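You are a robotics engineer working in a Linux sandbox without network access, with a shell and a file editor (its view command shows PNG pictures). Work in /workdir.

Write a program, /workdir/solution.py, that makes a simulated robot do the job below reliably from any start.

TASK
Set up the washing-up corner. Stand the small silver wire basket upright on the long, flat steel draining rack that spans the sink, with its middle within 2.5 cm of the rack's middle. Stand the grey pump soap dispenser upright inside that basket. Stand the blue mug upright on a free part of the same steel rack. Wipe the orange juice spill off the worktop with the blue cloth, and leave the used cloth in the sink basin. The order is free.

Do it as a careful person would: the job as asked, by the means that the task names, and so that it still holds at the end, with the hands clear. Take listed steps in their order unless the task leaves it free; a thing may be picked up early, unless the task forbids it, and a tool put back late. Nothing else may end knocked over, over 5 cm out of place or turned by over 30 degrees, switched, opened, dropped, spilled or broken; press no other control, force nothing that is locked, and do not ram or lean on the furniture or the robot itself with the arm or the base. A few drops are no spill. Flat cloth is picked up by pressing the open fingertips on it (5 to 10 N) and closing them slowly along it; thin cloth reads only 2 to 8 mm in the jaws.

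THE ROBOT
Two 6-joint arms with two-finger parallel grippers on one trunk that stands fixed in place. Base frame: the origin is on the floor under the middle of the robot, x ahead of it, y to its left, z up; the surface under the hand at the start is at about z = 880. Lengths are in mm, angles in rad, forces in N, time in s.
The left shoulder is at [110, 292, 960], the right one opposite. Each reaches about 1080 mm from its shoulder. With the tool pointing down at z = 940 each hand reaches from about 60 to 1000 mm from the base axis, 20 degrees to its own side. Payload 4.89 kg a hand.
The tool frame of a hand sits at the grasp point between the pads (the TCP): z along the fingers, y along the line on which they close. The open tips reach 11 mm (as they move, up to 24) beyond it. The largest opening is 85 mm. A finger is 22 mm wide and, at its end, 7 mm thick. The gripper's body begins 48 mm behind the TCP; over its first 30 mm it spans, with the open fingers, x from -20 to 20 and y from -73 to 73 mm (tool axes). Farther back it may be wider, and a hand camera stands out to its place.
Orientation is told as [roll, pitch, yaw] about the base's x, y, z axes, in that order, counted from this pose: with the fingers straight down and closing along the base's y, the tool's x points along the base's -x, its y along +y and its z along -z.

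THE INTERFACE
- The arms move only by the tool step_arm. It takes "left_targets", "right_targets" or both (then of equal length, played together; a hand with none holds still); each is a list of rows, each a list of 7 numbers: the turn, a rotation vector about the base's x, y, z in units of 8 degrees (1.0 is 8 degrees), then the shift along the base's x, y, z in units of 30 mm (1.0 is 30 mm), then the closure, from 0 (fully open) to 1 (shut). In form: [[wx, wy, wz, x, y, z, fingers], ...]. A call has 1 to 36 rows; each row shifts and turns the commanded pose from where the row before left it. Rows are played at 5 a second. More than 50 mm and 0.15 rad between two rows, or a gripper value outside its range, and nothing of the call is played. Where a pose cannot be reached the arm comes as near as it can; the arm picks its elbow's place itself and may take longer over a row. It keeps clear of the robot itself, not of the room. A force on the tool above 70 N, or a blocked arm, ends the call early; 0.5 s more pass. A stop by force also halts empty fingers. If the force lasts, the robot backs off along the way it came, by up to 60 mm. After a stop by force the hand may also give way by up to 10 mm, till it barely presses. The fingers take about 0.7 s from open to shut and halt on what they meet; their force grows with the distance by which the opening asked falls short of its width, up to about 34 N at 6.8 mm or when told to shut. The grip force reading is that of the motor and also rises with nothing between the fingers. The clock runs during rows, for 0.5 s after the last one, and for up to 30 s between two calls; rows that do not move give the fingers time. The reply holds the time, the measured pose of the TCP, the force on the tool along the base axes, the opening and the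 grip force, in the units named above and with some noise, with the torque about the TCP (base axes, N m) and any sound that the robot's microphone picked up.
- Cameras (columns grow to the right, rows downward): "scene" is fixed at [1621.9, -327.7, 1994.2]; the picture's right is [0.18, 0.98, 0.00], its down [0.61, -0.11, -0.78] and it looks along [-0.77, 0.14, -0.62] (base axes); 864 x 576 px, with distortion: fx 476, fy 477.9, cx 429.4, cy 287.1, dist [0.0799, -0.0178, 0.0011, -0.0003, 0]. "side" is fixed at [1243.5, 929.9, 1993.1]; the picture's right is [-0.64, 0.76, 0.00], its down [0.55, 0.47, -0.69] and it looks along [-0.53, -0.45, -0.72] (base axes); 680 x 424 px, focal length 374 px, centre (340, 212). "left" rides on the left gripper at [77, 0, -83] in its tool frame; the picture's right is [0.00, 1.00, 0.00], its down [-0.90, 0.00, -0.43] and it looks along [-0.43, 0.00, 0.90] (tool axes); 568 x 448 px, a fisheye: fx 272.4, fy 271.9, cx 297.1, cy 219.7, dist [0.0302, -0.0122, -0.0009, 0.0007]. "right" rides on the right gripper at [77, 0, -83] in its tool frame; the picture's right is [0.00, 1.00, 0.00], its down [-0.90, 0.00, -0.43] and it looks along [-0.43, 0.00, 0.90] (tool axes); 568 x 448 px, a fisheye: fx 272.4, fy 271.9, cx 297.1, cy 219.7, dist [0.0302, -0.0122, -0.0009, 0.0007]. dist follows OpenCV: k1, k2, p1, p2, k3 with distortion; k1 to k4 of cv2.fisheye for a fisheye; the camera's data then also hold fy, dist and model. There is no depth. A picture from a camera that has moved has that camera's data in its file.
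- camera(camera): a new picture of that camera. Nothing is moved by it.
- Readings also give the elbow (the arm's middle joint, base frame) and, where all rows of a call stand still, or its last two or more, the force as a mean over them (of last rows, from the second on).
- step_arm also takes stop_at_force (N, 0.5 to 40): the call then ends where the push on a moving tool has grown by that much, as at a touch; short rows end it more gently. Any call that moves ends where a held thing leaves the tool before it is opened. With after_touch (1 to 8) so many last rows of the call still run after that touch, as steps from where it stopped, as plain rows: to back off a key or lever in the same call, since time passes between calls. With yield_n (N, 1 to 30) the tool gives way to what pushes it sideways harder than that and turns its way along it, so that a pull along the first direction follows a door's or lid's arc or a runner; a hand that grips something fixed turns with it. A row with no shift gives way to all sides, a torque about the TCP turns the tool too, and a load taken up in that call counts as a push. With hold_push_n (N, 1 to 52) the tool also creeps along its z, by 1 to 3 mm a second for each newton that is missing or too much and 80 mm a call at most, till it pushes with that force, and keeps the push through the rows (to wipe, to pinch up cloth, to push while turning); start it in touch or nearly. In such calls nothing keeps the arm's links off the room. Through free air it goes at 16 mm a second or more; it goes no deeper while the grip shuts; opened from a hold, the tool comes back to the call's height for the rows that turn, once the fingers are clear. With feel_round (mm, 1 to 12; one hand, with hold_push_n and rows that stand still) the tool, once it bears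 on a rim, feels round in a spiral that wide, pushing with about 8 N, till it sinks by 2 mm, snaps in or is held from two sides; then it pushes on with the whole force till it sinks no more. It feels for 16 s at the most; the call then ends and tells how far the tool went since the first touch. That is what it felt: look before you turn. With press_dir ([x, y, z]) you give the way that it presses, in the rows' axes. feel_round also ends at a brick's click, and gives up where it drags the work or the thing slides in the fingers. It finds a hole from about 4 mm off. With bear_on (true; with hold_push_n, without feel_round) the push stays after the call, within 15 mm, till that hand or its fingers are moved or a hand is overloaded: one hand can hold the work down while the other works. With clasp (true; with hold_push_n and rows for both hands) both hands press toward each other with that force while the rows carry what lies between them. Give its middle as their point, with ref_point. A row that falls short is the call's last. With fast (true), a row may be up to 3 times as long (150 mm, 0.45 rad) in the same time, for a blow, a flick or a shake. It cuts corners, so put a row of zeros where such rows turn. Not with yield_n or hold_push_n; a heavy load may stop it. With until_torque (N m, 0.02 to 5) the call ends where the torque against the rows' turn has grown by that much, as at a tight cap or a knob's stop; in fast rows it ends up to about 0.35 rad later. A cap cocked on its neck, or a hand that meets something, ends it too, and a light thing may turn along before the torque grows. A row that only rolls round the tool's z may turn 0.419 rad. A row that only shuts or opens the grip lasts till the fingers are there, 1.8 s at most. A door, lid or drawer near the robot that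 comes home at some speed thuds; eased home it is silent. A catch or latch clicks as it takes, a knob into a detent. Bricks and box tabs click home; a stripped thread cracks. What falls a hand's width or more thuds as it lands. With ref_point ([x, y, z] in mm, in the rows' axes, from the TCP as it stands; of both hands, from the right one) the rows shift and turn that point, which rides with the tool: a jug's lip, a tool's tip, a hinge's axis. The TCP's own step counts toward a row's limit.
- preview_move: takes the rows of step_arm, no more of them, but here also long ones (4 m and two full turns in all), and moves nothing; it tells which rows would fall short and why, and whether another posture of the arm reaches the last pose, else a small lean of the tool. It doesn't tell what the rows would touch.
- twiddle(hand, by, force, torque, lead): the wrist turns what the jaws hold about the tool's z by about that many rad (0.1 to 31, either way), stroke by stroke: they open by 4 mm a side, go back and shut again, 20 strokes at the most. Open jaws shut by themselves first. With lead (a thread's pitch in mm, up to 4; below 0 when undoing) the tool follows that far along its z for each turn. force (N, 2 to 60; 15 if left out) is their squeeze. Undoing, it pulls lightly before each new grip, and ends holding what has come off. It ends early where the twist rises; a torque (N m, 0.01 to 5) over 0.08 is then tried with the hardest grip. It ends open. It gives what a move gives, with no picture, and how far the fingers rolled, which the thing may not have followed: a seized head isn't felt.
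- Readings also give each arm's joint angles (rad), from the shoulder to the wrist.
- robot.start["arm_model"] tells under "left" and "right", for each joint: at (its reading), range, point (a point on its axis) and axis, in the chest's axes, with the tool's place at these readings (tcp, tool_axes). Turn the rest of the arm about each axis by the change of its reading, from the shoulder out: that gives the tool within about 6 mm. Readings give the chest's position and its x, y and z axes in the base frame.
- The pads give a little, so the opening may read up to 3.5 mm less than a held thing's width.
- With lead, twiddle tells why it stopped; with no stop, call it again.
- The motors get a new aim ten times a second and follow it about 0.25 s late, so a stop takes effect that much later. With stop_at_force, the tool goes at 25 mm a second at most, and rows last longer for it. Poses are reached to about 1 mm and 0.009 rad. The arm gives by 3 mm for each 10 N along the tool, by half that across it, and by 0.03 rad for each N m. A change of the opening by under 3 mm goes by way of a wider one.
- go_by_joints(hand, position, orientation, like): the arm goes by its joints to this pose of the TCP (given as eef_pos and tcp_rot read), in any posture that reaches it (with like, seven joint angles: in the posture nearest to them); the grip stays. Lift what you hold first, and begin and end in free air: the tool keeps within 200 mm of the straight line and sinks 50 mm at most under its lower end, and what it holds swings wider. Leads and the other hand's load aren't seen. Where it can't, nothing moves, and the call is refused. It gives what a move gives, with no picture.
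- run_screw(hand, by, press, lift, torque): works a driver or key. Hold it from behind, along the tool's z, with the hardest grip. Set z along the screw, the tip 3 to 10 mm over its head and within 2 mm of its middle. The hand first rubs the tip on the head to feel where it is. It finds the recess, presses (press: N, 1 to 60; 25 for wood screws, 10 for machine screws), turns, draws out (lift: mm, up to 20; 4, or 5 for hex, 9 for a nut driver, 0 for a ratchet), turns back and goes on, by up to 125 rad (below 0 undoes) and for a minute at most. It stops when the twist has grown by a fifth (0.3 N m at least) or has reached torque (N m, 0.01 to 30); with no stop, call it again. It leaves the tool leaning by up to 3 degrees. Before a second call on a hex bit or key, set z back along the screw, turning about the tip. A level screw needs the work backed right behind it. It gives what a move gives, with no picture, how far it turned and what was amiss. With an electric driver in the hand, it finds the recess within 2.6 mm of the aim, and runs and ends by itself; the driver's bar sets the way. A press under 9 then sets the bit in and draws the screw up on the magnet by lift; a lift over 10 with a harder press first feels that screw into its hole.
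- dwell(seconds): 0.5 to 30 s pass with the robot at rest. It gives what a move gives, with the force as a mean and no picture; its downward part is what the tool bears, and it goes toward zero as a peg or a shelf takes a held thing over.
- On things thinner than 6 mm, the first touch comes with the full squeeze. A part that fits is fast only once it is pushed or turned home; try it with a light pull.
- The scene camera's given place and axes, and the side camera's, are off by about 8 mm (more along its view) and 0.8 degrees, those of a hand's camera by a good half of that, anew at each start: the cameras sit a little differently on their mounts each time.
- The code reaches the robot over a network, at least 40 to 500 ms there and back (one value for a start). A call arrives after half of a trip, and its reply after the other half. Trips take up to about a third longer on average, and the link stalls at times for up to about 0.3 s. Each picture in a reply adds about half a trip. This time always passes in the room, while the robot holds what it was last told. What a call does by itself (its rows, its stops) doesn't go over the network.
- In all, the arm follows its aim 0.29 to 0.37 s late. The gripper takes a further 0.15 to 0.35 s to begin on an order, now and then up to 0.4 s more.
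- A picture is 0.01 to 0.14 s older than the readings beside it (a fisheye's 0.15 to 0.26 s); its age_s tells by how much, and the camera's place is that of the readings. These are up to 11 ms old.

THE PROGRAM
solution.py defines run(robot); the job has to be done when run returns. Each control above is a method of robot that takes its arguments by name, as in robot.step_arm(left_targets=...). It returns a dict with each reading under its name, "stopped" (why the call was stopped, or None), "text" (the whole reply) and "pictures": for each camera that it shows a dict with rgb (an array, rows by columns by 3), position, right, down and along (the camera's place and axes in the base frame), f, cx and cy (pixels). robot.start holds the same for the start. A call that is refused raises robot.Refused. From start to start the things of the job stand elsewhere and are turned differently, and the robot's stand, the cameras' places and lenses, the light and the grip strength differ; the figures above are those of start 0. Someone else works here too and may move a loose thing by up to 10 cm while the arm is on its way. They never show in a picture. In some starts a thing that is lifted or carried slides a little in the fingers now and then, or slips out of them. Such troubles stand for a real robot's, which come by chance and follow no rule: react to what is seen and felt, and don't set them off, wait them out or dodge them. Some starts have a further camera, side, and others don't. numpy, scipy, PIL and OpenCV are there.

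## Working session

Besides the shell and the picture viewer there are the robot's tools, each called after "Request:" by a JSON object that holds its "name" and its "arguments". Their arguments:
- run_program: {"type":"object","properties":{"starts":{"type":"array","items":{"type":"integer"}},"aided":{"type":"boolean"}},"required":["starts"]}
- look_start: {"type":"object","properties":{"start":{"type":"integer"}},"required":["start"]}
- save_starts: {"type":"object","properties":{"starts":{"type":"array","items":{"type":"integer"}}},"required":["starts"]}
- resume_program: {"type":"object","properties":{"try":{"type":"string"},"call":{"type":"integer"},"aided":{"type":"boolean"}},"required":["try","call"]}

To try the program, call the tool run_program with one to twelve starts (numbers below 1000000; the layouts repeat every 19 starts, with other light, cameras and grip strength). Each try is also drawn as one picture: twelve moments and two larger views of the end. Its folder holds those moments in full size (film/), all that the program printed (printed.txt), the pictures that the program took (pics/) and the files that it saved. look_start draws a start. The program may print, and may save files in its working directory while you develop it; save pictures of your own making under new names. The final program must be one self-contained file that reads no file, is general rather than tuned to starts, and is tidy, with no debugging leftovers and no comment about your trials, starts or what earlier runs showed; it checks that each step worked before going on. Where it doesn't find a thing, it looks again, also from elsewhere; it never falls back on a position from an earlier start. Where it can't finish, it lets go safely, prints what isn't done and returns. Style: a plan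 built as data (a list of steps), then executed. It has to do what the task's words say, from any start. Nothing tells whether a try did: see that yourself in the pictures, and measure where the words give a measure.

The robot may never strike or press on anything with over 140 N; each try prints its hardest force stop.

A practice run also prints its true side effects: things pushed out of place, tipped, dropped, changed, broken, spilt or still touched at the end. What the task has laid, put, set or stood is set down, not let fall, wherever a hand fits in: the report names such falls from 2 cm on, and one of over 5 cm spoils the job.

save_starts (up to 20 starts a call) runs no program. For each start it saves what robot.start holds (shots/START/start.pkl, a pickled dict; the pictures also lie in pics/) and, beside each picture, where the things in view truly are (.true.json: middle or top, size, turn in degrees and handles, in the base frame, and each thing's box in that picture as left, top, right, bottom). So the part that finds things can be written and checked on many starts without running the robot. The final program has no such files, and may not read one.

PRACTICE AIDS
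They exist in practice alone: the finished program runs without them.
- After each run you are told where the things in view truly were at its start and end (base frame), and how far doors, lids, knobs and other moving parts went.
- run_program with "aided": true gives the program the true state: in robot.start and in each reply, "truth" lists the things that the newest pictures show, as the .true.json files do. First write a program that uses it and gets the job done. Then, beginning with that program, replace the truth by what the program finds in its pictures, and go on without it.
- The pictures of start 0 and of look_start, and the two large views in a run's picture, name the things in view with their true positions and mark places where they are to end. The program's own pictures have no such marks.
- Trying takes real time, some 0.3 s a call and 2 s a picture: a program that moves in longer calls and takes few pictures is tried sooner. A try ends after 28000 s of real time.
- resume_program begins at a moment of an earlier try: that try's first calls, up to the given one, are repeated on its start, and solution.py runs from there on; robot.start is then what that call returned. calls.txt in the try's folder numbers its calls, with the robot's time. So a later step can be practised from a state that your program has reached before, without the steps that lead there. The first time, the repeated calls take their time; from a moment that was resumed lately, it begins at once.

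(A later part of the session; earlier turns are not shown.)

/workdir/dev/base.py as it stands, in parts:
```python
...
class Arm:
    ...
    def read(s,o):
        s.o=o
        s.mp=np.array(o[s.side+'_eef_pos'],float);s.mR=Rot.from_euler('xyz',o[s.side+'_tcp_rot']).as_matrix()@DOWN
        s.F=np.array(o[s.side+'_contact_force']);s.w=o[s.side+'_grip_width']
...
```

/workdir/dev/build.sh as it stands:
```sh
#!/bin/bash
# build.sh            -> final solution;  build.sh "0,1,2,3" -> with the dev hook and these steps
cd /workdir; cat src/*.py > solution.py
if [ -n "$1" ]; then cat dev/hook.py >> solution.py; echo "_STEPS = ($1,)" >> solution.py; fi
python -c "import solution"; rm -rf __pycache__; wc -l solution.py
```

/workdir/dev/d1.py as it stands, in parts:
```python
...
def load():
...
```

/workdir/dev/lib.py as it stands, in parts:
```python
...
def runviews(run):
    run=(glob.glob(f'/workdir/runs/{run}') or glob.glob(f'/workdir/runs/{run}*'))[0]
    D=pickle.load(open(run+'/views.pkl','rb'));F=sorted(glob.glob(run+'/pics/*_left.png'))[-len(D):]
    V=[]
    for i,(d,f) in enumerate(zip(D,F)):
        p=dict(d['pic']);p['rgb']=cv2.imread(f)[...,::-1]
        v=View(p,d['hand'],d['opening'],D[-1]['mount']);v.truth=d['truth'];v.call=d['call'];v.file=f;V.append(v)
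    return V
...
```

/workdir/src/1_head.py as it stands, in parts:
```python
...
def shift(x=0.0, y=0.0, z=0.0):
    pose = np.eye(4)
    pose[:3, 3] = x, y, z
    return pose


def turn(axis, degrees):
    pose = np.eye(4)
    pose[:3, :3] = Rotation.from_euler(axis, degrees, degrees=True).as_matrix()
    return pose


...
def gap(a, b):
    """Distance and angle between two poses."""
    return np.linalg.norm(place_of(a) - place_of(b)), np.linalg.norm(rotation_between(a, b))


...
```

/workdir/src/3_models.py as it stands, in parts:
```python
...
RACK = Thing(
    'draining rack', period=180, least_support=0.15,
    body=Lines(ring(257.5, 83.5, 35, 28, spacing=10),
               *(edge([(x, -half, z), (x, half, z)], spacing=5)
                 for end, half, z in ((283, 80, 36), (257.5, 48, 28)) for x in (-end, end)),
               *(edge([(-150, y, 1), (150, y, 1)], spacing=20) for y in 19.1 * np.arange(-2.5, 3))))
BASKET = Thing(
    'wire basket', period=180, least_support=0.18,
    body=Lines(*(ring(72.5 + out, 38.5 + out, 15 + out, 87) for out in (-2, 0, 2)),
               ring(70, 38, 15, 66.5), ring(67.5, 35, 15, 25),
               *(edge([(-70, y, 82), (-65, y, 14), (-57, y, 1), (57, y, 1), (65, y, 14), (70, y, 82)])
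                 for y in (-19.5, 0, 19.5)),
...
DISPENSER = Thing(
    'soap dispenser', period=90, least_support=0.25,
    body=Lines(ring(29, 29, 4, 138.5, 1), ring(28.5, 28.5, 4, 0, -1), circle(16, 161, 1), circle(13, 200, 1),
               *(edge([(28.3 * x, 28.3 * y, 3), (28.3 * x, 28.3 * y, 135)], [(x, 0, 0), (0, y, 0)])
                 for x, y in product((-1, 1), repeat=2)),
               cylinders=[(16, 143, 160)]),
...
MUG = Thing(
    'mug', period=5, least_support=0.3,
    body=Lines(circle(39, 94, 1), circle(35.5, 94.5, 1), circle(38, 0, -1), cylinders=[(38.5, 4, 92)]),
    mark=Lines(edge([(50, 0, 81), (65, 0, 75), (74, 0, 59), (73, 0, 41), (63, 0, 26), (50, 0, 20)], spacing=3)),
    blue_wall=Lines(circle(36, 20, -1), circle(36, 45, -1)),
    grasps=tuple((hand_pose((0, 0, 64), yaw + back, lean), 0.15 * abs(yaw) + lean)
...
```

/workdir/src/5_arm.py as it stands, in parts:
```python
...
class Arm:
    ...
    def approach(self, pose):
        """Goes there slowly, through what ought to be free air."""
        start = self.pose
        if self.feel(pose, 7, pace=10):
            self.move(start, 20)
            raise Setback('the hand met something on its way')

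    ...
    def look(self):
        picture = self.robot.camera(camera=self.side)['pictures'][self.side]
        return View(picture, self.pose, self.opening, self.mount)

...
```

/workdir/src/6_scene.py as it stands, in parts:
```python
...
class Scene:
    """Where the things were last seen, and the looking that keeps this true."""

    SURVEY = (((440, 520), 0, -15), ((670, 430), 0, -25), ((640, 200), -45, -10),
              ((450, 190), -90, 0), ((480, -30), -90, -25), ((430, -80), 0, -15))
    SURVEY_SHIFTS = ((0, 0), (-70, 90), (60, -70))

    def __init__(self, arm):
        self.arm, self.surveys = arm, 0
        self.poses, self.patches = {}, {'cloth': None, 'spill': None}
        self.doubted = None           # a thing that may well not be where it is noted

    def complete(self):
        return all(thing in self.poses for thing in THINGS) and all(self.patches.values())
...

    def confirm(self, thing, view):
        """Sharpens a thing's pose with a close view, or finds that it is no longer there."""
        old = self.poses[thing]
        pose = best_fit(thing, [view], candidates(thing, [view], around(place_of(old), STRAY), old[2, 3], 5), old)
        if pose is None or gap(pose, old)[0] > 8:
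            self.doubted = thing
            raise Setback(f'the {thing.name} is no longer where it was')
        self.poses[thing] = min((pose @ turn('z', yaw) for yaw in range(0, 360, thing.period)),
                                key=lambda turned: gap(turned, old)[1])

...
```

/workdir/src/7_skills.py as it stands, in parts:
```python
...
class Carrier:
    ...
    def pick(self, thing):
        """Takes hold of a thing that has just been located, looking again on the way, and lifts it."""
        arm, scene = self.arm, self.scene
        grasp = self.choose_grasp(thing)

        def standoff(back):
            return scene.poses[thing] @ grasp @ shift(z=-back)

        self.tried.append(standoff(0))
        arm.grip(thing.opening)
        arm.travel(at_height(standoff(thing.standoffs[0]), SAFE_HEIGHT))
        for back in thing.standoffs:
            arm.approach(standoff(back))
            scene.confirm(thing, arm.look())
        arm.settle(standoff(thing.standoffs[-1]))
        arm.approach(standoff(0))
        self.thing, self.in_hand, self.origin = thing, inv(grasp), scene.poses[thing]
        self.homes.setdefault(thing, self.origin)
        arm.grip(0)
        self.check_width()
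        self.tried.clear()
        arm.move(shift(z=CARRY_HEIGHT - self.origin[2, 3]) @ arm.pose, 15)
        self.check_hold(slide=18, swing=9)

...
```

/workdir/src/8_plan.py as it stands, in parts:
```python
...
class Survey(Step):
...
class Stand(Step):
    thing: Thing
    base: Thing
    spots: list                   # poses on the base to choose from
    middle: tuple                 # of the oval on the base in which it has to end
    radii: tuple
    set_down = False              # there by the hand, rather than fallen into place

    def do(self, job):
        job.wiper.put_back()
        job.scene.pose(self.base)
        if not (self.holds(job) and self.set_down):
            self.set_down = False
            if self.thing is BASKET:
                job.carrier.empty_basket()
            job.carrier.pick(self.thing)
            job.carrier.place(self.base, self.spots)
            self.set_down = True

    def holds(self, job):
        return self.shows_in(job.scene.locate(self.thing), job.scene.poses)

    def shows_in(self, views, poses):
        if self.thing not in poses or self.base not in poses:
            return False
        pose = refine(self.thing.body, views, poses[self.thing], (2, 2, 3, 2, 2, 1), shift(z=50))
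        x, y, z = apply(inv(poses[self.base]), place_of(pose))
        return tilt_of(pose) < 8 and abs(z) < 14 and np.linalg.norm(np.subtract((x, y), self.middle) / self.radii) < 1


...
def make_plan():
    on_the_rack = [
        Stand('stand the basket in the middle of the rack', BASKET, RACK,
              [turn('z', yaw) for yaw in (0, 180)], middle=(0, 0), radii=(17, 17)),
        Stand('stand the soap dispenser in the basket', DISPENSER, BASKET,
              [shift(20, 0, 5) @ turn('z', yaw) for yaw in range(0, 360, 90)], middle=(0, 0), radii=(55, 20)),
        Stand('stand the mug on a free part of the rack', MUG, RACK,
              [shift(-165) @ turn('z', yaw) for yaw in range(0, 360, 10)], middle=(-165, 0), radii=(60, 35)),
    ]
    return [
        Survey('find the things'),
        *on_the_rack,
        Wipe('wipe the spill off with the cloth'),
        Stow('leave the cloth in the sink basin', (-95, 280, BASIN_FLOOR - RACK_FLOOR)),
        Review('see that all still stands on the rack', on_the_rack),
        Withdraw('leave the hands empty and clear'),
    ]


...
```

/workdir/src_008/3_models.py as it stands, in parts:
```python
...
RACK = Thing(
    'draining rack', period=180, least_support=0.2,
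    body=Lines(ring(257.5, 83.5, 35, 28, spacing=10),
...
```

```bash
cd /workdir; python - <<'E'
def sub(p,*pairs):
    s=open(p).read()
    for a,b in pairs:
        assert s.count(a)==1,(p,a,s.count(a));s=s.replace(a,b)
    open(p,'w').write(s)
sub('src/3_models.py',("period=180, least_support=0.15","period=180, least_support=0.2"),("period=180, least_support=0.18","period=180, least_support=0.21"),
    ("least_support=0.25","least_support=0.28"),("least_support=0.3,","least_support=0.33,"))
sub('src/6_scene.py',("(-70, 90), (60, -70))","(-70, 90), (-60, -30))"),
    ("def confirm(self, thing, view):","def confirm(self, thing, view, leeway=8):"),("gap(pose, old)[0] > 8:","gap(pose, old)[0] > leeway:"))
sub('src/7_skills.py',('''        for back in thing.standoffs:
            arm.approach(standoff(back))
            scene.confirm(thing, arm.look())
''','''        for back, leeway in zip(thing.standoffs, (25, 8, 8)):
            arm.approach(standoff(back))
            scene.confirm(thing, arm.look(), leeway)
'''))
sub('src/8_plan.py',('''    radii: tuple
    set_down = False              # there by the hand, rather than fallen into place

''','''    radii: tuple
    after: Step = None            # the step that has to be done first
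    set_down = False              # there by the hand, rather than fallen into place

    def carry_out(self, job):
        if self.after is None or self.after.done:
            super().carry_out(job)

'''),('''    on_the_rack = [
        Stand('stand the basket in the middle of the rack', BASKET, RACK,
              [turn('z', yaw) for yaw in (0, 180)], middle=(0, 0), radii=(17, 17)),
        Stand('stand the soap dispenser in the basket', DISPENSER, BASKET,
              [shift(20, 0, 5) @ turn('z', yaw) for yaw in range(0, 360, 90)], middle=(0, 0), radii=(55, 20)),
        Stand('stand the mug on a free part of the rack', MUG, RACK,
              [shift(-165) @ turn('z', yaw) for yaw in range(0, 360, 10)], middle=(-165, 0), radii=(60, 35)),
    ]
    return [
        Survey('find the things'),
        *on_the_rack,
''','''    basket = Stand('stand the basket in the middle of the rack', BASKET, RACK,
                   [turn('z', yaw) for yaw in (0, 180)], middle=(0, 0), radii=(17, 17))
    dispenser = Stand('stand the soap dispenser in the basket', DISPENSER, BASKET,
                      [shift(20, 0, 5) @ turn('z', yaw) for yaw in range(0, 360, 90)],
                      middle=(0, 0), radii=(55, 20), after=basket)
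    mug = Stand('stand the mug on a free part of the rack', MUG, RACK,
                [shift(-165) @ turn('z', yaw) for yaw in range(0, 360, 10)], middle=(-165, 0), radii=(60, 35))
    return [
        Survey('find the things'),
        basket,
        dispenser,
        mug,
'''),("on the rack', on_the_rack),","on the rack', [basket, dispenser, mug]),"))
sub('dev/lib.py',("F=sorted(glob.glob(run+'/pics/*_left.png'))[-len(D):]","F=sorted(glob.glob(run+'/pics/*_left.png'),key=lambda f:int(os.path.basename(f).split('_')[0]))[-len(D):]"))
E
grep -v "grip\|patch\|orient\|draining rack\|fit mug\|TEXT.*out of reach" runs/017_start104/log.txt | sed -n '/v70 t457/,/v100/p' | head -40 | cut -c1-175
```

```text
[250 v70 t457 r870]   hand soap dispenser [370.7  23.3 961.5] y180 t0.3 ERR [-0.3  1.3  1.5] -0 0.66 [1.9 0. ] w 58.3
[250 v70 t457 r870] place
[251 v70 t457 r871] route ['[ 178.5   31.5 1075.5] y4 t135.0', '[ 288.5  161.5 1075.5] y4 t135.0']
[253 v71 t463 r885]   hand soap dispenser [187.6  32.2 958.4] y94 t0.6 ERR [-0.4  0.2  1.4] -0 0.64 [1.1 0.5] w 58.3
[253 v71 t463 r886]   fit wire basket 1 None 
[253 v71 t463 r886] SETBACK confirm the wire basket is no longer where it was
[253 v71 t463 r886] put_back
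[254 v71 t466 r889] load 2.52
[255 v71 t468 r893] route ['[ 370.6    9.5 1115.2] y90 t134.5']
[256 v71 t472 r899] stand_where_it_hangs
[258 v71 t482 r915]    TEXT ["stopped in row 6 (left hand): the force on the tool changed by as much as was asked; the commanded pose now lies on the row's line, as far along 
[259 v72 t482 r919]   hand soap dispenser [305.1  25.3 881.2] y148 t1.3 ERR [ 0.1 -0.7  1.2] -1 0.62 [0.8 0.8] w 58.3
[259 v72 t482 r919] release
[278 v74 t496 r952]   fit wire basket 2 None 
[278 v74 t496 r953]   fit soap dispenser 2 [305.8  27.2 880. ] y60 t0.0 ERR [0.8 1.2 0. ] -89 0.49
[297 v80 t527 r1015]   fit wire basket 6 [317.4 147.8 880. ] y87 t0.0 ERR [-2.4 -0.1  0. ] -180 0.24
[297 v80 t527 r1015] survey done; mount [ 84.    4.  -86.6]
[297 v80 t527 r1015] HOLDS stand the soap dispenser in the basket False
[297 v80 t527 r1015] pick
[299 v80 t527 r1022] grasp soap dispenser [310.8  35.9 997. ] y-120 t135.0 clear 19
[304 v81 t546 r1043]   fit soap dispenser 1 [311.2  35.5 880. ] y156 t0.0 ERR [1.2 4.5 0. ] -3 0.44
[304 v81 t546 r1043] SETBACK confirm the soap dispenser is no longer where it was
[313 v83 t561 r1067]   fit wire basket 2 [320.9 148.3 880. ] y-93 t0.0 ERR [1.1 0.3 0. ] -0 0.14
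[313 v83 t561 r1068]   fit soap dispenser 2 [309.8  31.3 880. ] y69 t0.0 ERR [-0.2  0.3  0. ] -90 0.33
[313 v83 t561 r1068] HOLDS stand the soap dispenser in the basket False
[313 v83 t561 r1068] pick
[315 v83 t561 r1071] grasp soap dispenser [313.4  40.7 997. ] y-111 t135.0 clear 16
[320 v84 t573 r1086]   fit soap dispenser 1 [311.5  34.6 880. ] y160 t0.0 ERR [1.5 3.6 0. ] 1 0.43
[322 v85 t577 r1092]   fit soap dispenser 1 [311.   33.8 880. ] y160 t0.0 ERR [1.  2.8 0. ] 1 0.39
[324 v86 t580 r1099]   fit soap dispenser 1 [310.1  32.5 880. ] y159 t0.0 ERR [0.1 1.5 0. ] -0 0.41
[329 v87 t590 r1113]   hand soap dispenser [309.8  32.  961.2] y158 t0.8 ERR [-0.2 -0.   1.2] 0 0.61 [1.5 0.7] w 58.2
[329 v87 t590 r1113] place
[330 v87 t590 r1114] route ['[ 197.7   -1.1 1075.5] y-3 t134.3', '[ 307.7  128.9 1075.5] y-3 t134.3']
[332 v88 t596 r1128]   hand soap dispenser [209.6  -0.4 959.5] y-93 t0.3 ERR [ 0.6 -0.4  1.5] -0 0.63 [0.7 0.3] w 58.2
[332 v88 t596 r1129]   fit wire basket 1 [316.2 146.9 880. ] y-93 t0.0 ERR [-3.7 -1.1  0. ] 0 0.21
[334 v89 t599 r1138]   hand soap dispenser [316.5 127.  958.9] y-92 t0.5 ERR [0.5 0.  0.9] 1 0.59 [0.2 0.7] w 58.2
[339 v89 t610 r1154]    TEXT ["stopped in row 11 (left hand): the force on the tool changed by as much as was asked; the commanded pose now lies on the row's line, as far alon
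[339 v89 t610 r1154] lower True dz -3.0 [-0.8, 0.0, -3.3]
[339 v89 t610 r1154] release
[351 v91 t626 r1177]   fit wire basket 2 None 
```

```bash
cd /workdir; python - <<'E'
import pickle,numpy as np
D=pickle.load(open('runs/017_start104/views.pkl','rb'));last=None
for i,d in enumerate(D):
    t=d['truth']['wire sponge basket']['top'];s=d['truth']['soap dispenser']['centre']
    if last is None or np.abs(np.subtract(t,last)).max()>3: print(i,d['call'],t,s,d['hand'][:3,3].round());last=t
E
grep -v "grip\|patch\|orient\|draining rack\|fit mug\|fit wire basket . None\|survey done" runs/017_start104/log.txt | sed -n '/v91 t626/,$p' | grep -v "fit \|HOLDS\|SETBACK locate" | head -30 | cut -c1-150; dev/build.sh 0,1,2,3,4,5,6,7
```

```text
0 6 [320.0, 108.0, 884.0] [370.0, 20.0, 959.0] [ 440.  520. 1231.]
75 282 [318.0, 113.0, 884.0] [310.0, 31.0, 959.0] [ 370.  610. 1230.]
89 334 [375.0, 194.0, 884.0] [316.0, 127.0, 1037.0] [ 305.  128. 1075.]
125 489 [408.0, 227.0, 884.0] [315.0, 127.0, 959.0] [ 381.  580. 1189.]
127 504 [455.0, 268.0, 884.0] [315.0, 127.0, 959.0] [ 382.  580. 1190.]
[355 v92 t636 r1189]    TEXT ['left hand out of reach, approached as far as the arm can: row 5 (row 5: joint 3 at its end (1 is at the shoulder); shor
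[356 v92 t637 r1191]    TEXT ['left hand out of reach, approached as far as the arm can: row 1 (row 1: joint 3 at its end (1 is at the shoulder); shor
[359 v93 t641 r1197]    TEXT ['left hand out of reach, approached as far as the arm can: row 1 (row 1: joint 3 at its end (1 is at the shoulder); shor
[364 v95 t648 r1208]    TEXT ['left hand out of reach, approached as far as the arm can: row 5 (row 5: joint 3 at its end (1 is at the shoulder); shor
[365 v95 t650 r1209]    TEXT ['left hand out of reach, approached as far as the arm can: row 1 (row 1: joint 3 at its end (1 is at the shoulder); shor
[367 v96 t651 r1212]    TEXT ['left hand out of reach, approached as far as the arm can: row 1 (row 1: joint 3 at its end (1 is at the shoulder); shor
[368 v96 t652 r1213]    TEXT ['left hand out of reach, approached as far as the arm can: row 1 (row 1: joint 3 at its end (1 is at the shoulder); shor
[414 v111 t737 r1351] pick
[415 v111 t737 r1352] grasp mug [769.3 319.6 944. ] y-73 t180.0 clear 43
[429 v114 t764 r1387]   hand mug [771.2 319.2 961.2] y-85 t1.3 ERR [ 0.2 -1.8  2.2] 5 0.58 [2. 1.] w 78.5
[429 v114 t764 r1387] place
[430 v114 t764 r1388] route ['[ 412.   415.4 1022.3] y2 t179.0', '[ 522.   545.4 1022.3] y2 t179.0']
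[432 v115 t769 r1396]   hand mug [411.5 412.2 957.8] y-10 t0.7 ERR [ 0.6 -0.7  1.8] 8 0.55 [1.2 0.5] w 78.1
[434 v116 t772 r1402]   hand mug [523.8 548.4 960.6] y-10 t0.0 ERR [ 1.9 -0.5  1.6] 8 0.54 [0.2 0. ] w 78.1
[439 v116 t784 r1417]    TEXT ["stopped in row 8 (left hand): the force on the tool changed by as much as was asked; the commanded pose now lies on th
[439 v116 t784 r1417] lower True dz 3.4 [-0.4, 0.3, -3.2]
[439 v116 t784 r1417] release
[450 v118 t798 r1439] cloth wipe
[450 v118 t798 r1439] cloth pick
[467 v122 t835 r1500]    TEXT ["stopped in row 14 (left hand): the force on the tool changed by as much as was asked; the commanded pose now lies on t
[471 v123 t846 r1615] has_cloth 7.4
[473 v124 t850 r1655] has_cloth 7.4
[475 v124 t856 r1700]    TEXT ["stopped in row 10 (left hand): the force on the tool changed by as much as was asked; the commanded pose now lies on t
[489 v125 t885 r2053] cloth wipe
[491 v126 t888 r2084] has_cloth 7.4
[493 v126 t895 r2150]    TEXT ["stopped in row 11 (left hand): the force on the tool changed by as much as was asked; the commanded pose now lies on t
[504 v127 t921 r2458] cloth lay_down
[506 v128 t924 r2497] has_cloth 7.4
[509 v128 t939 r2609]    TEXT ["stopped in row 14 (left hand): the force on the tool changed by as much as was asked; the commanded pose now lies on t
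[519 v130 t957 r2645]    TEXT ['left hand out of reach, approached as far as the arm can: row 5 (row 5: joint 3 at its end (1 is at the shoulder); sho
1351 solution.py
```

Request:
{"name": "run_program", "arguments": {"starts": [104,15,1033,1086,1070,1017,1001,47], "aided": true}}

```text
start 104: the program ran to its end; ended at 423 s after 217 calls; force stops 0; side effects: none; picture: runs/018_start104/film.png
truly, at the start (base frame, mm): wire sponge basket top [320.0, 108.0, 884.0], turned -90.0 degrees; wire draining rack top [687.0, 545.0, 849.0], turned -90.0 degrees; soap dispenser middle [370.0, 20.0, 959.0], turned -90.0 degrees; mug middle [770.0, 302.0, 927.0], turned -90.0 degrees; dish cloth middle [449.0, -184.0, 896.0], its own corners [[412.0, -139.0, 881.0], [379.0, -215.0, 881.0], [521.0, -233.0, 881.0], [525.0, -63.0, 892.0]], 29% lying open; sink top [590.0, 880.0, 683.0], turned -90.0 degrees; soap pump middle [366.0, 20.0, 1073.0], slid to -0.0 (shut 0.0, open 12.0); pump collar middle [370.0, 20.0, 973.0], turned -90.0 degrees; sponge middle [510.0, 350.0, 896.0]; bottle brush middle [553.0, 150.0, 912.0], turned -90.0 degrees; scouring pad middle [645.0, 245.0, 885.0], turned -86.0 degrees; dish brush middle [557.0, -180.0, 900.0], turned -91.0 degrees; yellow spout cover middle [878.0, 249.0, 1097.0], turned to -0.0 degrees (shut 0.0, open 176.0); side plate middle [690.0, 60.0, 890.0], turned -90.0 degrees
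truly, at the end (base frame, mm): wire sponge basket top [721.0, 548.0, 854.0], turned 1.0 degrees; wire draining rack top [687.0, 545.0, 849.0], turned -90.0 degrees; soap dispenser middle [705.0, 548.0, 934.0], turned 0.0 degrees; mug middle [536.0, 535.0, 897.0], turned -41.0 degrees; dish cloth middle [576.0, 830.0, 701.0], its own corners [[524.0, 891.0, 685.0], [526.0, 829.0, 685.0], [600.0, 782.0, 683.0], [607.0, 831.0, 683.0]], 17% lying open; sink top [590.0, 880.0, 683.0], turned -90.0 degrees; soap pump middle [705.0, 544.0, 1048.0], slid to -0.0 (shut 0.0, open 12.0); pump collar middle [705.0, 548.0, 948.0], turned 0.0 degrees; outer shelf hook middle [837.0, 708.0, 1036.0], slid to 0.0 (shut 0.0, open -15.0); steel flask middle [867.0, 630.0, 1021.0], turned -89.0 degrees; inner shelf hook middle [837.0, 748.0, 1036.0], slid to 0.0 (shut 0.0, open -40.0); green spout cover middle [830.0, 846.0, 1057.0], turned to 175.9 degrees (shut 0.0, open 176.0); spout seal middle [878.0, 743.0, 1027.0], turned -90.0 degrees; sealing ring middle [885.0, 741.0, 1024.0], turned -90.0 degrees; tap spout middle [774.0, 934.0, 1063.0], turned to 0.0 degrees (shut 0.0, open -50.0); flask lid with green cover middle [889.0, 845.0, 1044.0], turned -91.0 degrees
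truly, parts that move: soap pump slides from 0 (shut) to 12 (open) mm: -0 at the start, -0 to -0 on the way, -0 at the end; yellow spout cover turns from 0 (shut) to 176 (open) degrees: -0 at the start, -0 to -0 on the way, -0 at the end; yellow cover release button slides from 0 (shut) to 3 (open) mm: -0 at the start, -0 to -0 on the way, -0 at the end; outer shelf hook slides from 0 (shut) to -15 (open) mm: 0 at the start, 0 to 0 on the way, 0 at the end; bottle holder slides from 0 (shut) to 350 (open) mm: 0.1 at the start, 0.1 to 0.1 on the way, 0.1 at the end; inner shelf hook slides from 0 (shut) to -40 (open) mm: 0 at the start, 0 to 0 on the way, 0 at the end; spray bottle trigger turns from 0 (shut) to 20 (open) degrees: -0 at the start, -0 to -0 on the way, -0 at the end; green spout cover turns from 0 (shut) to 176 (open) degrees: 175.9 at the start, 175.9 to 175.9 on the way, 175.9 at the end

start 15: the program ran to its end; ended at 440 s after 218 calls; force stops 0; side effects: none; picture: runs/018_start15/film.png
truly, at the start (base frame, mm): wire sponge basket top [334.0, 107.0, 884.0], turned -90.0 degrees; wire draining rack top [687.0, 545.0, 849.0], turned -90.0 degrees; soap dispenser middle [370.0, 20.0, 959.0], turned -90.0 degrees; mug middle [770.0, 302.0, 927.0], turned -90.0 degrees; dish cloth middle [449.0, -184.0, 896.0], its own corners [[412.0, -139.0, 881.0], [379.0, -215.0, 881.0], [521.0, -233.0, 881.0], [525.0, -63.0, 892.0]], 29% lying open; sink top [590.0, 880.0, 683.0], turned -90.0 degrees; soap pump middle [366.0, 20.0, 1073.0], slid to -0.0 (shut 0.0, open 12.0); pump collar middle [370.0, 20.0, 973.0], turned -90.0 degrees; bottle brush middle [553.0, 150.0, 912.0], turned -90.0 degrees; sponge middle [510.0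, 350.0, 896.0]; dish brush middle [557.0, -180.0, 900.0], turned -91.0 degrees; side plate middle [690.0, 60.0, 890.0], turned -90.0 degrees; scouring pad middle [645.0, 245.0, 885.0], turned -86.0 degrees; spray bottle trigger middle [879.0, 66.0, 1105.0], turned to -0.0 degrees (shut 0.0, open 20.0); tumbler middle [692.0, -300.0, 950.0], turned -90.0 degrees; yellow cover release button middle [844.0, 237.0, 1078.0], slid to -0.0 (shut 0.0, open 3.0)
truly, at the end (base frame, mm): wire sponge basket top [722.0, 547.0, 854.0], turned 0.0 degrees; wire draining rack top [687.0, 545.0, 849.0], turned -90.0 degrees; soap dispenser middle [706.0, 547.0, 934.0], turned 0.0 degrees; mug middle [531.0, 533.0, 897.0], turned -45.0 degrees; dish cloth middle [573.0, 830.0, 705.0], its own corners [[500.0, 867.0, 685.0], [534.0, 816.0, 685.0], [636.0, 792.0, 683.0], [607.0, 835.0, 683.0]], 16% lying open; sink top [590.0, 880.0, 683.0], turned -90.0 degrees; soap pump middle [706.0, 543.0, 1048.0], slid to -0.0 (shut 0.0, open 12.0); pump collar middle [706.0, 547.0, 948.0], turned 0.0 degrees; outer shelf hook middle [837.0, 708.0, 1036.0], slid to 0.0 (shut 0.0, open -15.0); steel flask middle [867.0, 630.0, 1021.0], turned -89.0 degrees; inner shelf hook middle [837.0, 748.0, 1036.0], slid to 0.0 (shut 0.0, open -40.0); green spout cover middle [830.0, 846.0, 1057.0], turned to 175.9 degrees (shut 0.0, open 176.0); spout seal middle [878.0, 743.0, 1027.0], turned -90.0 degrees; sealing ring middle [885.0, 741.0, 1024.0], turned -90.0 degrees; tap spout middle [774.0, 934.0, 1063.0], turned to 0.0 degrees (shut 0.0, open -50.0); flask lid with green cover middle [889.0, 845.0, 1044.0], turned -91.0 degrees
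truly, parts that move: soap pump slides from 0 (shut) to 12 (open) mm: -0 at the start, -0 to -0 on the way, -0 at the end; spray bottle trigger turns from 0 (shut) to 20 (open) degrees: -0 at the start, -0 to -0 on the way, -0 at the end; yellow cover release button slides from 0 (shut) to 3 (open) mm: -0 at the start, -0 to -0 on the way, -0 at the end; yellow spout cover turns from 0 (shut) to 176 (open) degrees: -0 at the start, -0 to -0 on the way, -0 at the end; outer shelf hook slides from 0 (shut) to -15 (open) mm: 0 at the start, 0 to 0 on the way, 0 at the end; bottle holder slides from 0 (shut) to 350 (open) mm: 0.1 at the start, 0.1 to 0.1 on the way, 0.1 at the end; inner shelf hook slides from 0 (shut) to -40 (open) mm: 0 at the start, 0 to 0 on the way, 0 at the end; green spout cover turns from 0 (shut) to 176 (open) degrees: 175.9 at the start, 175.9 to 175.9 on the way, 175.9 at the end

start 1033: the program ran to its end; ended at 535 s after 254 calls; force stops 0; side effects: none; picture: runs/018_start1033/film.png
truly, at the start (base frame, mm): wire sponge basket top [458.0, 125.0, 884.0], turned -90.0 degrees; wire draining rack top [686.0, 545.0, 849.0], turned -90.0 degrees; soap dispenser middle [370.0, 20.0, 959.0], turned -90.0 degrees; mug middle [770.0, 302.0, 927.0], turned -90.0 degrees; dish cloth middle [449.0, -184.0, 896.0], its own corners [[412.0, -139.0, 881.0], [379.0, -215.0, 881.0], [521.0, -233.0, 881.0], [525.0, -63.0, 892.0]], 29% lying open; sink top [590.0, 880.0, 683.0], turned -90.0 degrees; soap pump middle [366.0, 20.0, 1073.0], slid to -0.0 (shut 0.0, open 12.0); pump collar middle [370.0, 20.0, 973.0], turned -90.0 degrees; dish brush middle [557.0, -180.0, 900.0], turned -91.0 degrees; bottle brush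 middle [553.0, 150.0, 912.0], turned -90.0 degrees; side plate middle [690.0, 60.0, 890.0], turned -90.0 degrees; sponge middle [510.0, 350.0, 896.0]; tumbler middle [692.0, -300.0, 950.0], turned -90.0 degrees; scouring pad middle [645.0, 245.0, 885.0], turned -86.0 degrees; spray bottle trigger middle [879.0, 66.0, 1105.0], turned to -0.0 degrees (shut 0.0, open 20.0); dish rack middle [775.0, -260.0, 943.0], turned -90.0 degrees
truly, at the end (base frame, mm): wire sponge basket top [720.0, 547.0, 854.0], turned 0.0 degrees; wire draining rack top [687.0, 545.0, 849.0], turned -90.0 degrees; soap dispenser middle [703.0, 546.0, 934.0], turned -1.0 degrees; mug middle [532.0, 533.0, 897.0], turned -48.0 degrees; dish cloth middle [580.0, 829.0, 702.0], its own corners [[540.0, 894.0, 684.0], [533.0, 835.0, 686.0], [608.0, 781.0, 683.0], [630.0, 832.0, 683.0]], 17% lying open; sink top [590.0, 880.0, 683.0], turned -90.0 degrees; soap pump middle [703.0, 542.0, 1048.0], slid to -0.0 (shut 0.0, open 12.0); pump collar middle [703.0, 546.0, 948.0], turned -1.0 degrees; outer shelf hook middle [836.0, 708.0, 1036.0], slid to 0.0 (shut 0.0, open -15.0); steel flask middle [867.0, 630.0, 1021.0], turned -89.0 degrees; inner shelf hook middle [836.0, 748.0, 1036.0], slid to 0.0 (shut 0.0, open -40.0); green spout cover middle [830.0, 847.0, 1057.0], turned to 175.9 degrees (shut 0.0, open 176.0); spout seal middle [878.0, 743.0, 1027.0], turned -90.0 degrees; sealing ring middle [884.0, 741.0, 1024.0], turned -90.0 degrees; tap spout middle [773.0, 934.0, 1063.0], turned to 0.0 degrees (shut 0.0, open -50.0); flask lid with green cover middle [889.0, 846.0, 1044.0], turned -91.0 degrees
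truly, parts that move: soap pump slides from 0 (shut) to 12 (open) mm: -0 at the start, -0 to -0 on the way, -0 at the end; spray bottle trigger turns from 0 (shut) to 20 (open) degrees: -0 at the start, -0 to -0 on the way, -0 at the end; yellow cover release button slides from 0 (shut) to 3 (open) mm: -0 at the start, -0 to -0 on the way, -0 at the end; yellow spout cover turns from 0 (shut) to 176 (open) degrees: -0 at the start, -0 to -0 on the way, -0 at the end; outer shelf hook slides from 0 (shut) to -15 (open) mm: 0 at the start, 0 to 0 on the way, 0 at the end; bottle holder slides from 0 (shut) to 350 (open) mm: 0.1 at the start, 0.1 to 0.1 on the way, 0.1 at the end; inner shelf hook slides from 0 (shut) to -40 (open) mm: 0 at the start, 0 to 0 on the way, 0 at the end; green spout cover turns from 0 (shut) to 176 (open) degrees: 175.9 at the start, 175.9 to 175.9 on the way, 175.9 at the end
stand the soap dispenser in the basket: the soap dispenser has slipped in the fingers

start 1086: the program ran to its end; ended at 395 s after 230 calls; force stops 0; side effects: none; picture: runs/018_start1086/film.png
truly, at the start (base frame, mm): wire sponge basket top [448.0, 140.0, 884.0], turned -90.0 degrees; wire draining rack top [786.0, 545.0, 849.0], turned -90.0 degrees; soap dispenser middle [470.0, 20.0, 959.0], turned -90.0 degrees; mug middle [933.0, 376.0, 927.0], turned 180.0 degrees; dish cloth middle [549.0, -184.0, 896.0], its own corners [[512.0, -139.0, 881.0], [479.0, -215.0, 881.0], [621.0, -233.0, 881.0], [625.0, -63.0, 892.0]], 29% lying open; sink top [690.0, 880.0, 683.0], turned -90.0 degrees; soap pump middle [466.0, 20.0, 1073.0], slid to -0.0 (shut 0.0, open 12.0); pump collar middle [470.0, 20.0, 973.0], turned -90.0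 degrees; dish brush middle [657.0, -180.0, 900.0], turned -91.0 degrees; sponge middle [610.0, 350.0, 896.0]; bottle brush middle [653.0, 150.0, 912.0], turned -90.0 degrees; dishwasher program dial middle [373.0, 108.0, 777.0], turned to 0.0 degrees (shut 0.0, open 240.0); side plate middle [790.0, 60.0, 890.0], turned -90.0 degrees
truly, at the end (base frame, mm): wire sponge basket top [817.0, 548.0, 854.0], turned 0.0 degrees; wire draining rack top [786.0, 545.0, 849.0], turned -90.0 degrees; soap dispenser middle [801.0, 548.0, 934.0], turned 0.0 degrees; mug middle [603.0, 540.0, 897.0], turned -159.0 degrees; dish cloth middle [677.0, 828.0, 702.0], its own corners [[620.0, 881.0, 685.0], [630.0, 827.0, 687.0], [726.0, 797.0, 684.0], [720.0, 831.0, 683.0]], 17% lying open; sink top [690.0, 880.0, 683.0], turned -90.0 degrees; soap pump middle [801.0, 544.0, 1048.0], slid to -0.0 (shut 0.0, open 12.0); pump collar middle [801.0, 548.0, 948.0], turned 0.0 degrees; outer shelf hook middle [936.0, 708.0, 1036.0], slid to 0.0 (shut 0.0, open -15.0); steel flask middle [967.0, 630.0, 1021.0], turned -89.0 degrees; inner shelf hook middle [936.0, 748.0, 1036.0], slid to 0.0 (shut 0.0, open -40.0); green spout cover middle [930.0, 847.0, 1057.0], turned to 175.9 degrees (shut 0.0, open 176.0); spout seal middle [978.0, 743.0, 1027.0], turned -90.0 degrees; sealing ring middle [984.0, 741.0, 1024.0], turned -90.0 degrees; tap spout middle [873.0, 934.0, 1063.0], turned to 0.0 degrees (shut 0.0, open -50.0); flask lid with green cover middle [989.0, 846.0, 1044.0], turned -91.0 degrees
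truly, parts that move: soap pump slides from 0 (shut) to 12 (open) mm: -0 at the start, -0 to -0 on the way, -0 at the end; dishwasher program dial turns from 0 (shut) to 240 (open) degrees: 0 at the start, 0 to 0 on the way, 0 at the end; yellow cover release button slides from 0 (shut) to 3 (open) mm: -0 at the start, -0 to -0 on the way, -0 at the end; yellow spout cover turns from 0 (shut) to 176 (open) degrees: -0 at the start, -0 to -0 on the way, -0 at the end; outer shelf hook slides from 0 (shut) to -15 (open) mm: 0 at the start, 0 to 0 on the way, 0 at the end; spray bottle trigger turns from 0 (shut) to 20 (open) degrees: -0 at the start, -0 to -0 on the way, -0 at the end; inner shelf hook slides from 0 (shut) to -40 (open) mm: 0 at the start, 0 to 0 on the way, 0 at the end; bottle holder slides from 0 (shut) to 350 (open) mm: 0.1 at the start, 0.1 to 0.1 on the way, 0.1 at the end

start 1070: the program ran to its end; ended at 378 s after 213 calls; force stops 0; side effects: none; picture: runs/018_start1070/film.png
truly, at the start (base frame, mm): wire sponge basket top [325.0, 126.0, 884.0], turned -90.0 degrees; wire draining rack top [687.0, 545.0, 849.0], turned -90.0 degrees; soap dispenser middle [370.0, 20.0, 959.0], turned -90.0 degrees; mug middle [770.0, 302.0, 927.0], turned -90.0 degrees; dish cloth middle [449.0, -184.0, 896.0], its own corners [[412.0, -139.0, 881.0], [379.0, -215.0, 881.0], [521.0, -233.0, 881.0], [525.0, -63.0, 892.0]], 29% lying open; sink top [590.0, 880.0, 683.0], turned -90.0 degrees; soap pump middle [366.0, 20.0, 1073.0], slid to -0.0 (shut 0.0, open 12.0); pump collar middle [370.0, 20.0, 973.0], turned -90.0 degrees; sponge middle [510.0, 350.0, 896.0]; dish brush middle [557.0, -180.0, 900.0], turned -91.0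 degrees; bottle brush middle [553.0, 150.0, 912.0], turned -90.0 degrees; side plate middle [690.0, 60.0, 890.0], turned -90.0 degrees; tumbler middle [692.0, -300.0, 950.0], turned -90.0 degrees; steel flask middle [867.0, 630.0, 1021.0], turned -89.0 degrees; spray bottle trigger middle [879.0, 66.0, 1105.0], turned to -0.0 degrees (shut 0.0, open 20.0); outer shelf hook middle [837.0, 708.0, 1036.0], slid to 0.0 (shut 0.0, open -15.0)
truly, at the end (base frame, mm): wire sponge basket top [720.0, 550.0, 854.0], turned 1.0 degrees; wire draining rack top [687.0, 545.0, 849.0], turned -90.0 degrees; soap dispenser middle [705.0, 550.0, 934.0], turned 1.0 degrees; mug middle [532.0, 536.0, 897.0], turned -40.0 degrees; dish cloth middle [574.0, 829.0, 703.0], its own corners [[486.0, 892.0, 686.0], [526.0, 828.0, 686.0], [617.0, 793.0, 683.0], [612.0, 835.0, 683.0]], 16% lying open; sink top [590.0, 880.0, 683.0], turned -90.0 degrees; soap pump middle [705.0, 546.0, 1048.0], slid to -0.0 (shut 0.0, open 12.0); pump collar middle [705.0, 550.0, 948.0], turned 1.0 degrees; outer shelf hook middle [837.0, 708.0, 1036.0], slid to 0.0 (shut 0.0, open -15.0); steel flask middle [867.0, 630.0, 1021.0], turned -89.0 degrees; inner shelf hook middle [837.0, 748.0, 1036.0], slid to 0.0 (shut 0.0, open -40.0); green spout cover middle [830.0, 846.0, 1057.0], turned to 175.9 degrees (shut 0.0, open 176.0); spout seal middle [878.0, 743.0, 1027.0], turned -90.0 degrees; sealing ring middle [885.0, 741.0, 1024.0], turned -90.0 degrees; tap spout middle [774.0, 934.0, 1063.0], turned to 0.0 degrees (shut 0.0, open -50.0); flask lid with green cover middle [889.0, 845.0, 1044.0], turned -91.0 degrees
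truly, parts that move: soap pump slides from 0 (shut) to 12 (open) mm: -0 at the start, -0 to -0 on the way, -0 at the end; spray bottle trigger turns from 0 (shut) to 20 (open) degrees: -0 at the start, -0 to -0 on the way, -0 at the end; outer shelf hook slides from 0 (shut) to -15 (open) mm: 0 at the start, 0 to 0 on the way, 0 at the end; yellow cover release button slides from 0 (shut) to 3 (open) mm: -0 at the start, -0 to -0 on the way, -0 at the end; yellow spout cover turns from 0 (shut) to 176 (open) degrees: -0 at the start, -0 to -0 on the way, -0 at the end; bottle holder slides from 0 (shut) to 350 (open) mm: 0.1 at the start, 0.1 to 0.1 on the way, 0.1 at the end; inner shelf hook slides from 0 (shut) to -40 (open) mm: 0 at the start, 0 to 0 on the way, 0 at the end; green spout cover turns from 0 (shut) to 176 (open) degrees: 175.9 at the start, 175.9 to 175.9 on the way, 175.9 at the end

start 1017: the program ran to its end; ended at 405 s after 223 calls; force stops 0; side effects: none; picture: runs/018_start1017/film.png
truly, at the start (base frame, mm): wire sponge basket top [460.0, 93.0, 884.0], turned -90.0 degrees; wire draining rack top [686.0, 545.0, 849.0], turned -90.0 degrees; soap dispenser middle [370.0, 20.0, 959.0], turned -90.0 degrees; mug middle [762.0, 268.0, 927.0], turned 100.0 degrees; dish cloth middle [449.0, -184.0, 896.0], its own corners [[412.0, -139.0, 881.0], [379.0, -215.0, 881.0], [521.0, -233.0, 881.0], [525.0, -63.0, 892.0]], 29% lying open; sink top [590.0, 880.0, 683.0], turned -90.0 degrees; soap pump middle [366.0, 20.0, 1073.0], slid to -0.0 (shut 0.0, open 12.0); pump collar middle [370.0, 20.0, 973.0], turned -90.0 degrees; sponge middle [510.0, 350.0, 896.0]; steel flask middle [867.0, 630.0, 1021.0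], turned -89.0 degrees; scouring pad middle [645.0, 245.0, 885.0], turned -86.0 degrees; outer shelf hook middle [836.0, 708.0, 1036.0], slid to 0.0 (shut 0.0, open -15.0); bottle brush middle [553.0, 150.0, 912.0], turned -90.0 degrees; inner shelf hook middle [836.0, 748.0, 1036.0], slid to 0.0 (shut 0.0, open -40.0); dish brush middle [557.0, -180.0, 900.0], turned -91.0 degrees; yellow spout cover middle [878.0, 249.0, 1097.0], turned to -0.0 degrees (shut 0.0, open 176.0)
truly, at the end (base frame, mm): wire sponge basket top [722.0, 547.0, 854.0], turned 0.0 degrees; wire draining rack top [687.0, 545.0, 849.0], turned -90.0 degrees; soap dispenser middle [706.0, 548.0, 934.0], turned 0.0 degrees; mug middle [509.0, 559.0, 897.0], turned 127.0 degrees; dish cloth middle [577.0, 826.0, 702.0], its own corners [[520.0, 872.0, 685.0], [526.0, 819.0, 685.0], [614.0, 781.0, 690.0], [619.0, 833.0, 683.0]], 18% lying open; sink top [590.0, 880.0, 683.0], turned -90.0 degrees; soap pump middle [706.0, 544.0, 1048.0], slid to -0.0 (shut 0.0, open 12.0); pump collar middle [706.0, 548.0, 948.0], turned 0.0 degrees; outer shelf hook middle [836.0, 708.0, 1036.0], slid to 0.0 (shut 0.0, open -15.0); steel flask middle [867.0, 630.0, 1021.0], turned -89.0 degrees; inner shelf hook middle [836.0, 748.0, 1036.0], slid to 0.0 (shut 0.0, open -40.0); green spout cover middle [830.0, 847.0, 1057.0], turned to 175.9 degrees (shut 0.0, open 176.0); spout seal middle [878.0, 743.0, 1027.0], turned -90.0 degrees; sealing ring middle [884.0, 741.0, 1024.0], turned -90.0 degrees; tap spout middle [773.0, 934.0, 1063.0], turned to 0.0 degrees (shut 0.0, open -50.0); flask lid with green cover middle [889.0, 846.0, 1044.0], turned -91.0 degrees
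truly, parts that move: soap pump slides from 0 (shut) to 12 (open) mm: -0 at the start, -0 to -0 on the way, -0 at the end; outer shelf hook slides from 0 (shut) to -15 (open) mm: 0 at the start, 0 to 0 on the way, 0 at the end; inner shelf hook slides from 0 (shut) to -40 (open) mm: 0 at the start, 0 to 0 on the way, 0 at the end; yellow spout cover turns from 0 (shut) to 176 (open) degrees: -0 at the start, -0 to -0 on the way, -0 at the end; bottle holder slides from 0 (shut) to 350 (open) mm: 0.1 at the start, 0.1 to 0.1 on the way, 0.1 at the end; yellow cover release button slides from 0 (shut) to 3 (open) mm: -0 at the start, -0 to -0 on the way, -0 at the end; spray bottle trigger turns from 0 (shut) to 20 (open) degrees: -0 at the start, -0 to -0 on the way, -0 at the end; green spout cover turns from 0 (shut) to 176 (open) degrees: 175.9 at the start, 175.9 to 175.9 on the way, 175.9 at the end

start 1001: the program ran to its end; ended at 391 s after 216 calls; force stops 0; side effects: none; picture: runs/018_start1001/film.png
truly, at the start (base frame, mm): wire sponge basket top [459.0, 8.0, 884.0], turned -90.0 degrees; wire draining rack top [686.0, 545.0, 849.0], turned -90.0 degrees; soap dispenser middle [370.0, 20.0, 959.0], turned -90.0 degrees; mug middle [768.0, 369.0, 927.0], turned 84.0 degrees; dish cloth middle [449.0, -184.0, 896.0], its own corners [[412.0, -139.0, 881.0], [379.0, -215.0, 881.0], [521.0, -233.0, 881.0], [525.0, -63.0, 892.0]], 29% lying open; sink top [590.0, 880.0, 683.0], turned -90.0 degrees; soap pump middle [366.0, 20.0, 1073.0], slid to -0.0 (shut 0.0, open 12.0); pump collar middle [370.0, 20.0, 973.0], turned -90.0 degrees; sponge middle [510.0, 350.0, 896.0]; steel flask middle [867.0, 630.0, 1021.0],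 turned -89.0 degrees; outer shelf hook middle [836.0, 708.0, 1036.0], slid to 0.0 (shut 0.0, open -15.0); inner shelf hook middle [836.0, 748.0, 1036.0], slid to 0.0 (shut 0.0, open -40.0); scouring pad middle [645.0, 245.0, 885.0], turned -86.0 degrees; dish brush middle [557.0, -180.0, 900.0], turned -91.0 degrees; bottle brush middle [553.0, 150.0, 912.0], turned -90.0 degrees; yellow cover release button middle [844.0, 237.0, 1078.0], slid to -0.0 (shut 0.0, open 3.0)
truly, at the end (base frame, mm): wire sponge basket top [722.0, 548.0, 854.0], turned 0.0 degrees; wire draining rack top [687.0, 545.0, 849.0], turned -90.0 degrees; soap dispenser middle [706.0, 549.0, 934.0], turned 0.0 degrees; mug middle [501.0, 545.0, 897.0], turned -176.0 degrees; dish cloth middle [578.0, 831.0, 702.0], its own corners [[539.0, 883.0, 684.0], [525.0, 829.0, 685.0], [627.0, 811.0, 684.0], [607.0, 835.0, 684.0]], 16% lying open; sink top [590.0, 880.0, 683.0], turned -90.0 degrees; soap pump middle [706.0, 545.0, 1048.0], slid to -0.0 (shut 0.0, open 12.0); pump collar middle [706.0, 549.0, 948.0], turned 0.0 degrees; outer shelf hook middle [836.0, 708.0, 1036.0], slid to 0.0 (shut 0.0, open -15.0); steel flask middle [867.0, 630.0, 1021.0], turned -89.0 degrees; inner shelf hook middle [836.0, 748.0, 1036.0], slid to 0.0 (shut 0.0, open -40.0); green spout cover middle [830.0, 847.0, 1057.0], turned to 175.9 degrees (shut 0.0, open 176.0); spout seal middle [878.0, 743.0, 1027.0], turned -90.0 degrees; sealing ring middle [884.0, 741.0, 1024.0], turned -90.0 degrees; tap spout middle [773.0, 934.0, 1063.0], turned to 0.0 degrees (shut 0.0, open -50.0); flask lid with green cover middle [889.0, 846.0, 1044.0], turned -91.0 degrees
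truly, parts that move: soap pump slides from 0 (shut) to 12 (open) mm: -0 at the start, -0 to -0 on the way, -0 at the end; outer shelf hook slides from 0 (shut) to -15 (open) mm: 0 at the start, 0 to 0 on the way, 0 at the end; inner shelf hook slides from 0 (shut) to -40 (open) mm: 0 at the start, 0 to 0 on the way, 0 at the end; yellow cover release button slides from 0 (shut) to 3 (open) mm: -0 at the start, -0 to -0 on the way, -0 at the end; bottle holder slides from 0 (shut) to 350 (open) mm: 0.1 at the start, 0.1 to 0.1 on the way, 0.1 at the end; yellow spout cover turns from 0 (shut) to 176 (open) degrees: -0 at the start, -0 to -0 on the way, -0 at the end; spray bottle trigger turns from 0 (shut) to 20 (open) degrees: -0 at the start, -0 to -0 on the way, -0 at the end; green spout cover turns from 0 (shut) to 176 (open) degrees: 175.9 at the start, 175.9 to 175.9 on the way, 175.9 at the end

start 47: the program ran to its end; ended at 410 s after 218 calls; force stops 0; side effects: none; picture: runs/018_start47/film.png
truly, at the start (base frame, mm): wire sponge basket top [320.0, 108.0, 884.0], turned -90.0 degrees; wire draining rack top [687.0, 545.0, 849.0], turned -90.0 degrees; soap dispenser middle [370.0, 20.0, 959.0], turned -90.0 degrees; mug middle [770.0, 302.0, 927.0], turned -90.0 degrees; dish cloth middle [449.0, -184.0, 896.0], its own corners [[412.0, -139.0, 881.0], [379.0, -215.0, 881.0], [521.0, -233.0, 881.0], [525.0, -63.0, 892.0]], 29% lying open; sink top [590.0, 880.0, 683.0], turned -90.0 degrees; soap pump middle [366.0, 20.0, 1073.0], slid to -0.0 (shut 0.0, open 12.0); pump collar middle [370.0, 20.0, 973.0], turned -90.0 degrees; sponge middle [510.0, 350.0, 896.0]; dish brush middle [557.0, -180.0, 900.0], turned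 -91.0 degrees; bottle brush middle [553.0, 150.0, 912.0], turned -90.0 degrees; steel flask middle [867.0, 630.0, 1021.0], turned -89.0 degrees; scouring pad middle [645.0, 245.0, 885.0], turned -86.0 degrees; outer shelf hook middle [837.0, 708.0, 1036.0], slid to 0.0 (shut 0.0, open -15.0); side plate middle [690.0, 60.0, 890.0], turned -90.0 degrees; inner shelf hook middle [837.0, 748.0, 1036.0], slid to 0.0 (shut 0.0, open -40.0)
truly, at the end (base frame, mm): wire sponge basket top [722.0, 548.0, 854.0], turned 0.0 degrees; wire draining rack top [687.0, 545.0, 849.0], turned -90.0 degrees; soap dispenser middle [706.0, 548.0, 934.0], turned 0.0 degrees; mug middle [532.0, 532.0, 897.0], turned -44.0 degrees; dish cloth middle [575.0, 832.0, 703.0], its own corners [[524.0, 873.0, 685.0], [533.0, 818.0, 685.0], [620.0, 793.0, 683.0], [614.0, 840.0, 683.0]], 16% lying open; sink top [590.0, 880.0, 683.0], turned -90.0 degrees; soap pump middle [706.0, 544.0, 1048.0], slid to -0.0 (shut 0.0, open 12.0); pump collar middle [706.0, 548.0, 948.0], turned 0.0 degrees; outer shelf hook middle [837.0, 708.0, 1036.0], slid to 0.0 (shut 0.0, open -15.0); steel flask middle [867.0, 630.0, 1021.0], turned -89.0 degrees; inner shelf hook middle [837.0, 748.0, 1036.0], slid to 0.0 (shut 0.0, open -40.0); green spout cover middle [830.0, 846.0, 1057.0], turned to 175.9 degrees (shut 0.0, open 176.0); spout seal middle [878.0, 743.0, 1027.0], turned -90.0 degrees; sealing ring middle [885.0, 741.0, 1024.0], turned -90.0 degrees; tap spout middle [774.0, 934.0, 1063.0], turned to 0.0 degrees (shut 0.0, open -50.0); flask lid with green cover middle [889.0, 845.0, 1044.0], turned -91.0 degrees
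truly, parts that move: soap pump slides from 0 (shut) to 12 (open) mm: -0 at the start, -0 to -0 on the way, -0 at the end; outer shelf hook slides from 0 (shut) to -15 (open) mm: 0 at the start, 0 to 0 on the way, 0 at the end; inner shelf hook slides from 0 (shut) to -40 (open) mm: 0 at the start, 0 to 0 on the way, 0 at the end; yellow cover release button slides from 0 (shut) to 3 (open) mm: -0 at the start, -0 to -0 on the way, -0 at the end; yellow spout cover turns from 0 (shut) to 176 (open) degrees: -0 at the start, -0 to -0 on the way, -0 at the end; bottle holder slides from 0 (shut) to 350 (open) mm: 0.1 at the start, 0.1 to 0.1 on the way, 0.1 at the end; spray bottle trigger turns from 0 (shut) to 20 (open) degrees: -0 at the start, -0 to -0 on the way, -0 at the end; green spout cover turns from 0 (shut) to 176 (open) degrees: 175.9 at the start, 175.9 to 175.9 on the way, 175.9 at the end
```

```bash
cd /workdir; dev/build.sh; for r in $(ls -d runs/* | tail -8); do echo "$r surveys $(grep -c 'survey done' $r/log.txt) none $(grep -c 'fit.*None' $r/log.txt) wipes $(grep -c 'cloth wipe' $r/log.txt) $(grep END $r/log.txt | cut -d']' -f2)"; grep SETBACK $r/log.txt | cut -c1-130; done
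```

```text
1274 solution.py
runs/018_start1001 surveys 1 none 0 wipes 1  END real 843 cpu 56 pics 47
runs/018_start1017 surveys 1 none 0 wipes 1  END real 834 cpu 57 pics 47
runs/018_start1033 surveys 1 none 0 wipes 1  END real 907 cpu 58 pics 54
[97 v22 t209 r241] SETBACK pick the soap dispenser has slipped in the fingers
runs/018_start104 surveys 1 none 0 wipes 1  END real 843 cpu 57 pics 47
runs/018_start1070 surveys 1 none 0 wipes 1  END real 776 cpu 57 pics 47
runs/018_start1086 surveys 1 none 0 wipes 1  END real 797 cpu 57 pics 47
runs/018_start15 surveys 1 none 0 wipes 1  END real 865 cpu 56 pics 48
runs/018_start47 surveys 1 none 0 wipes 1  END real 829 cpu 57 pics 47
```

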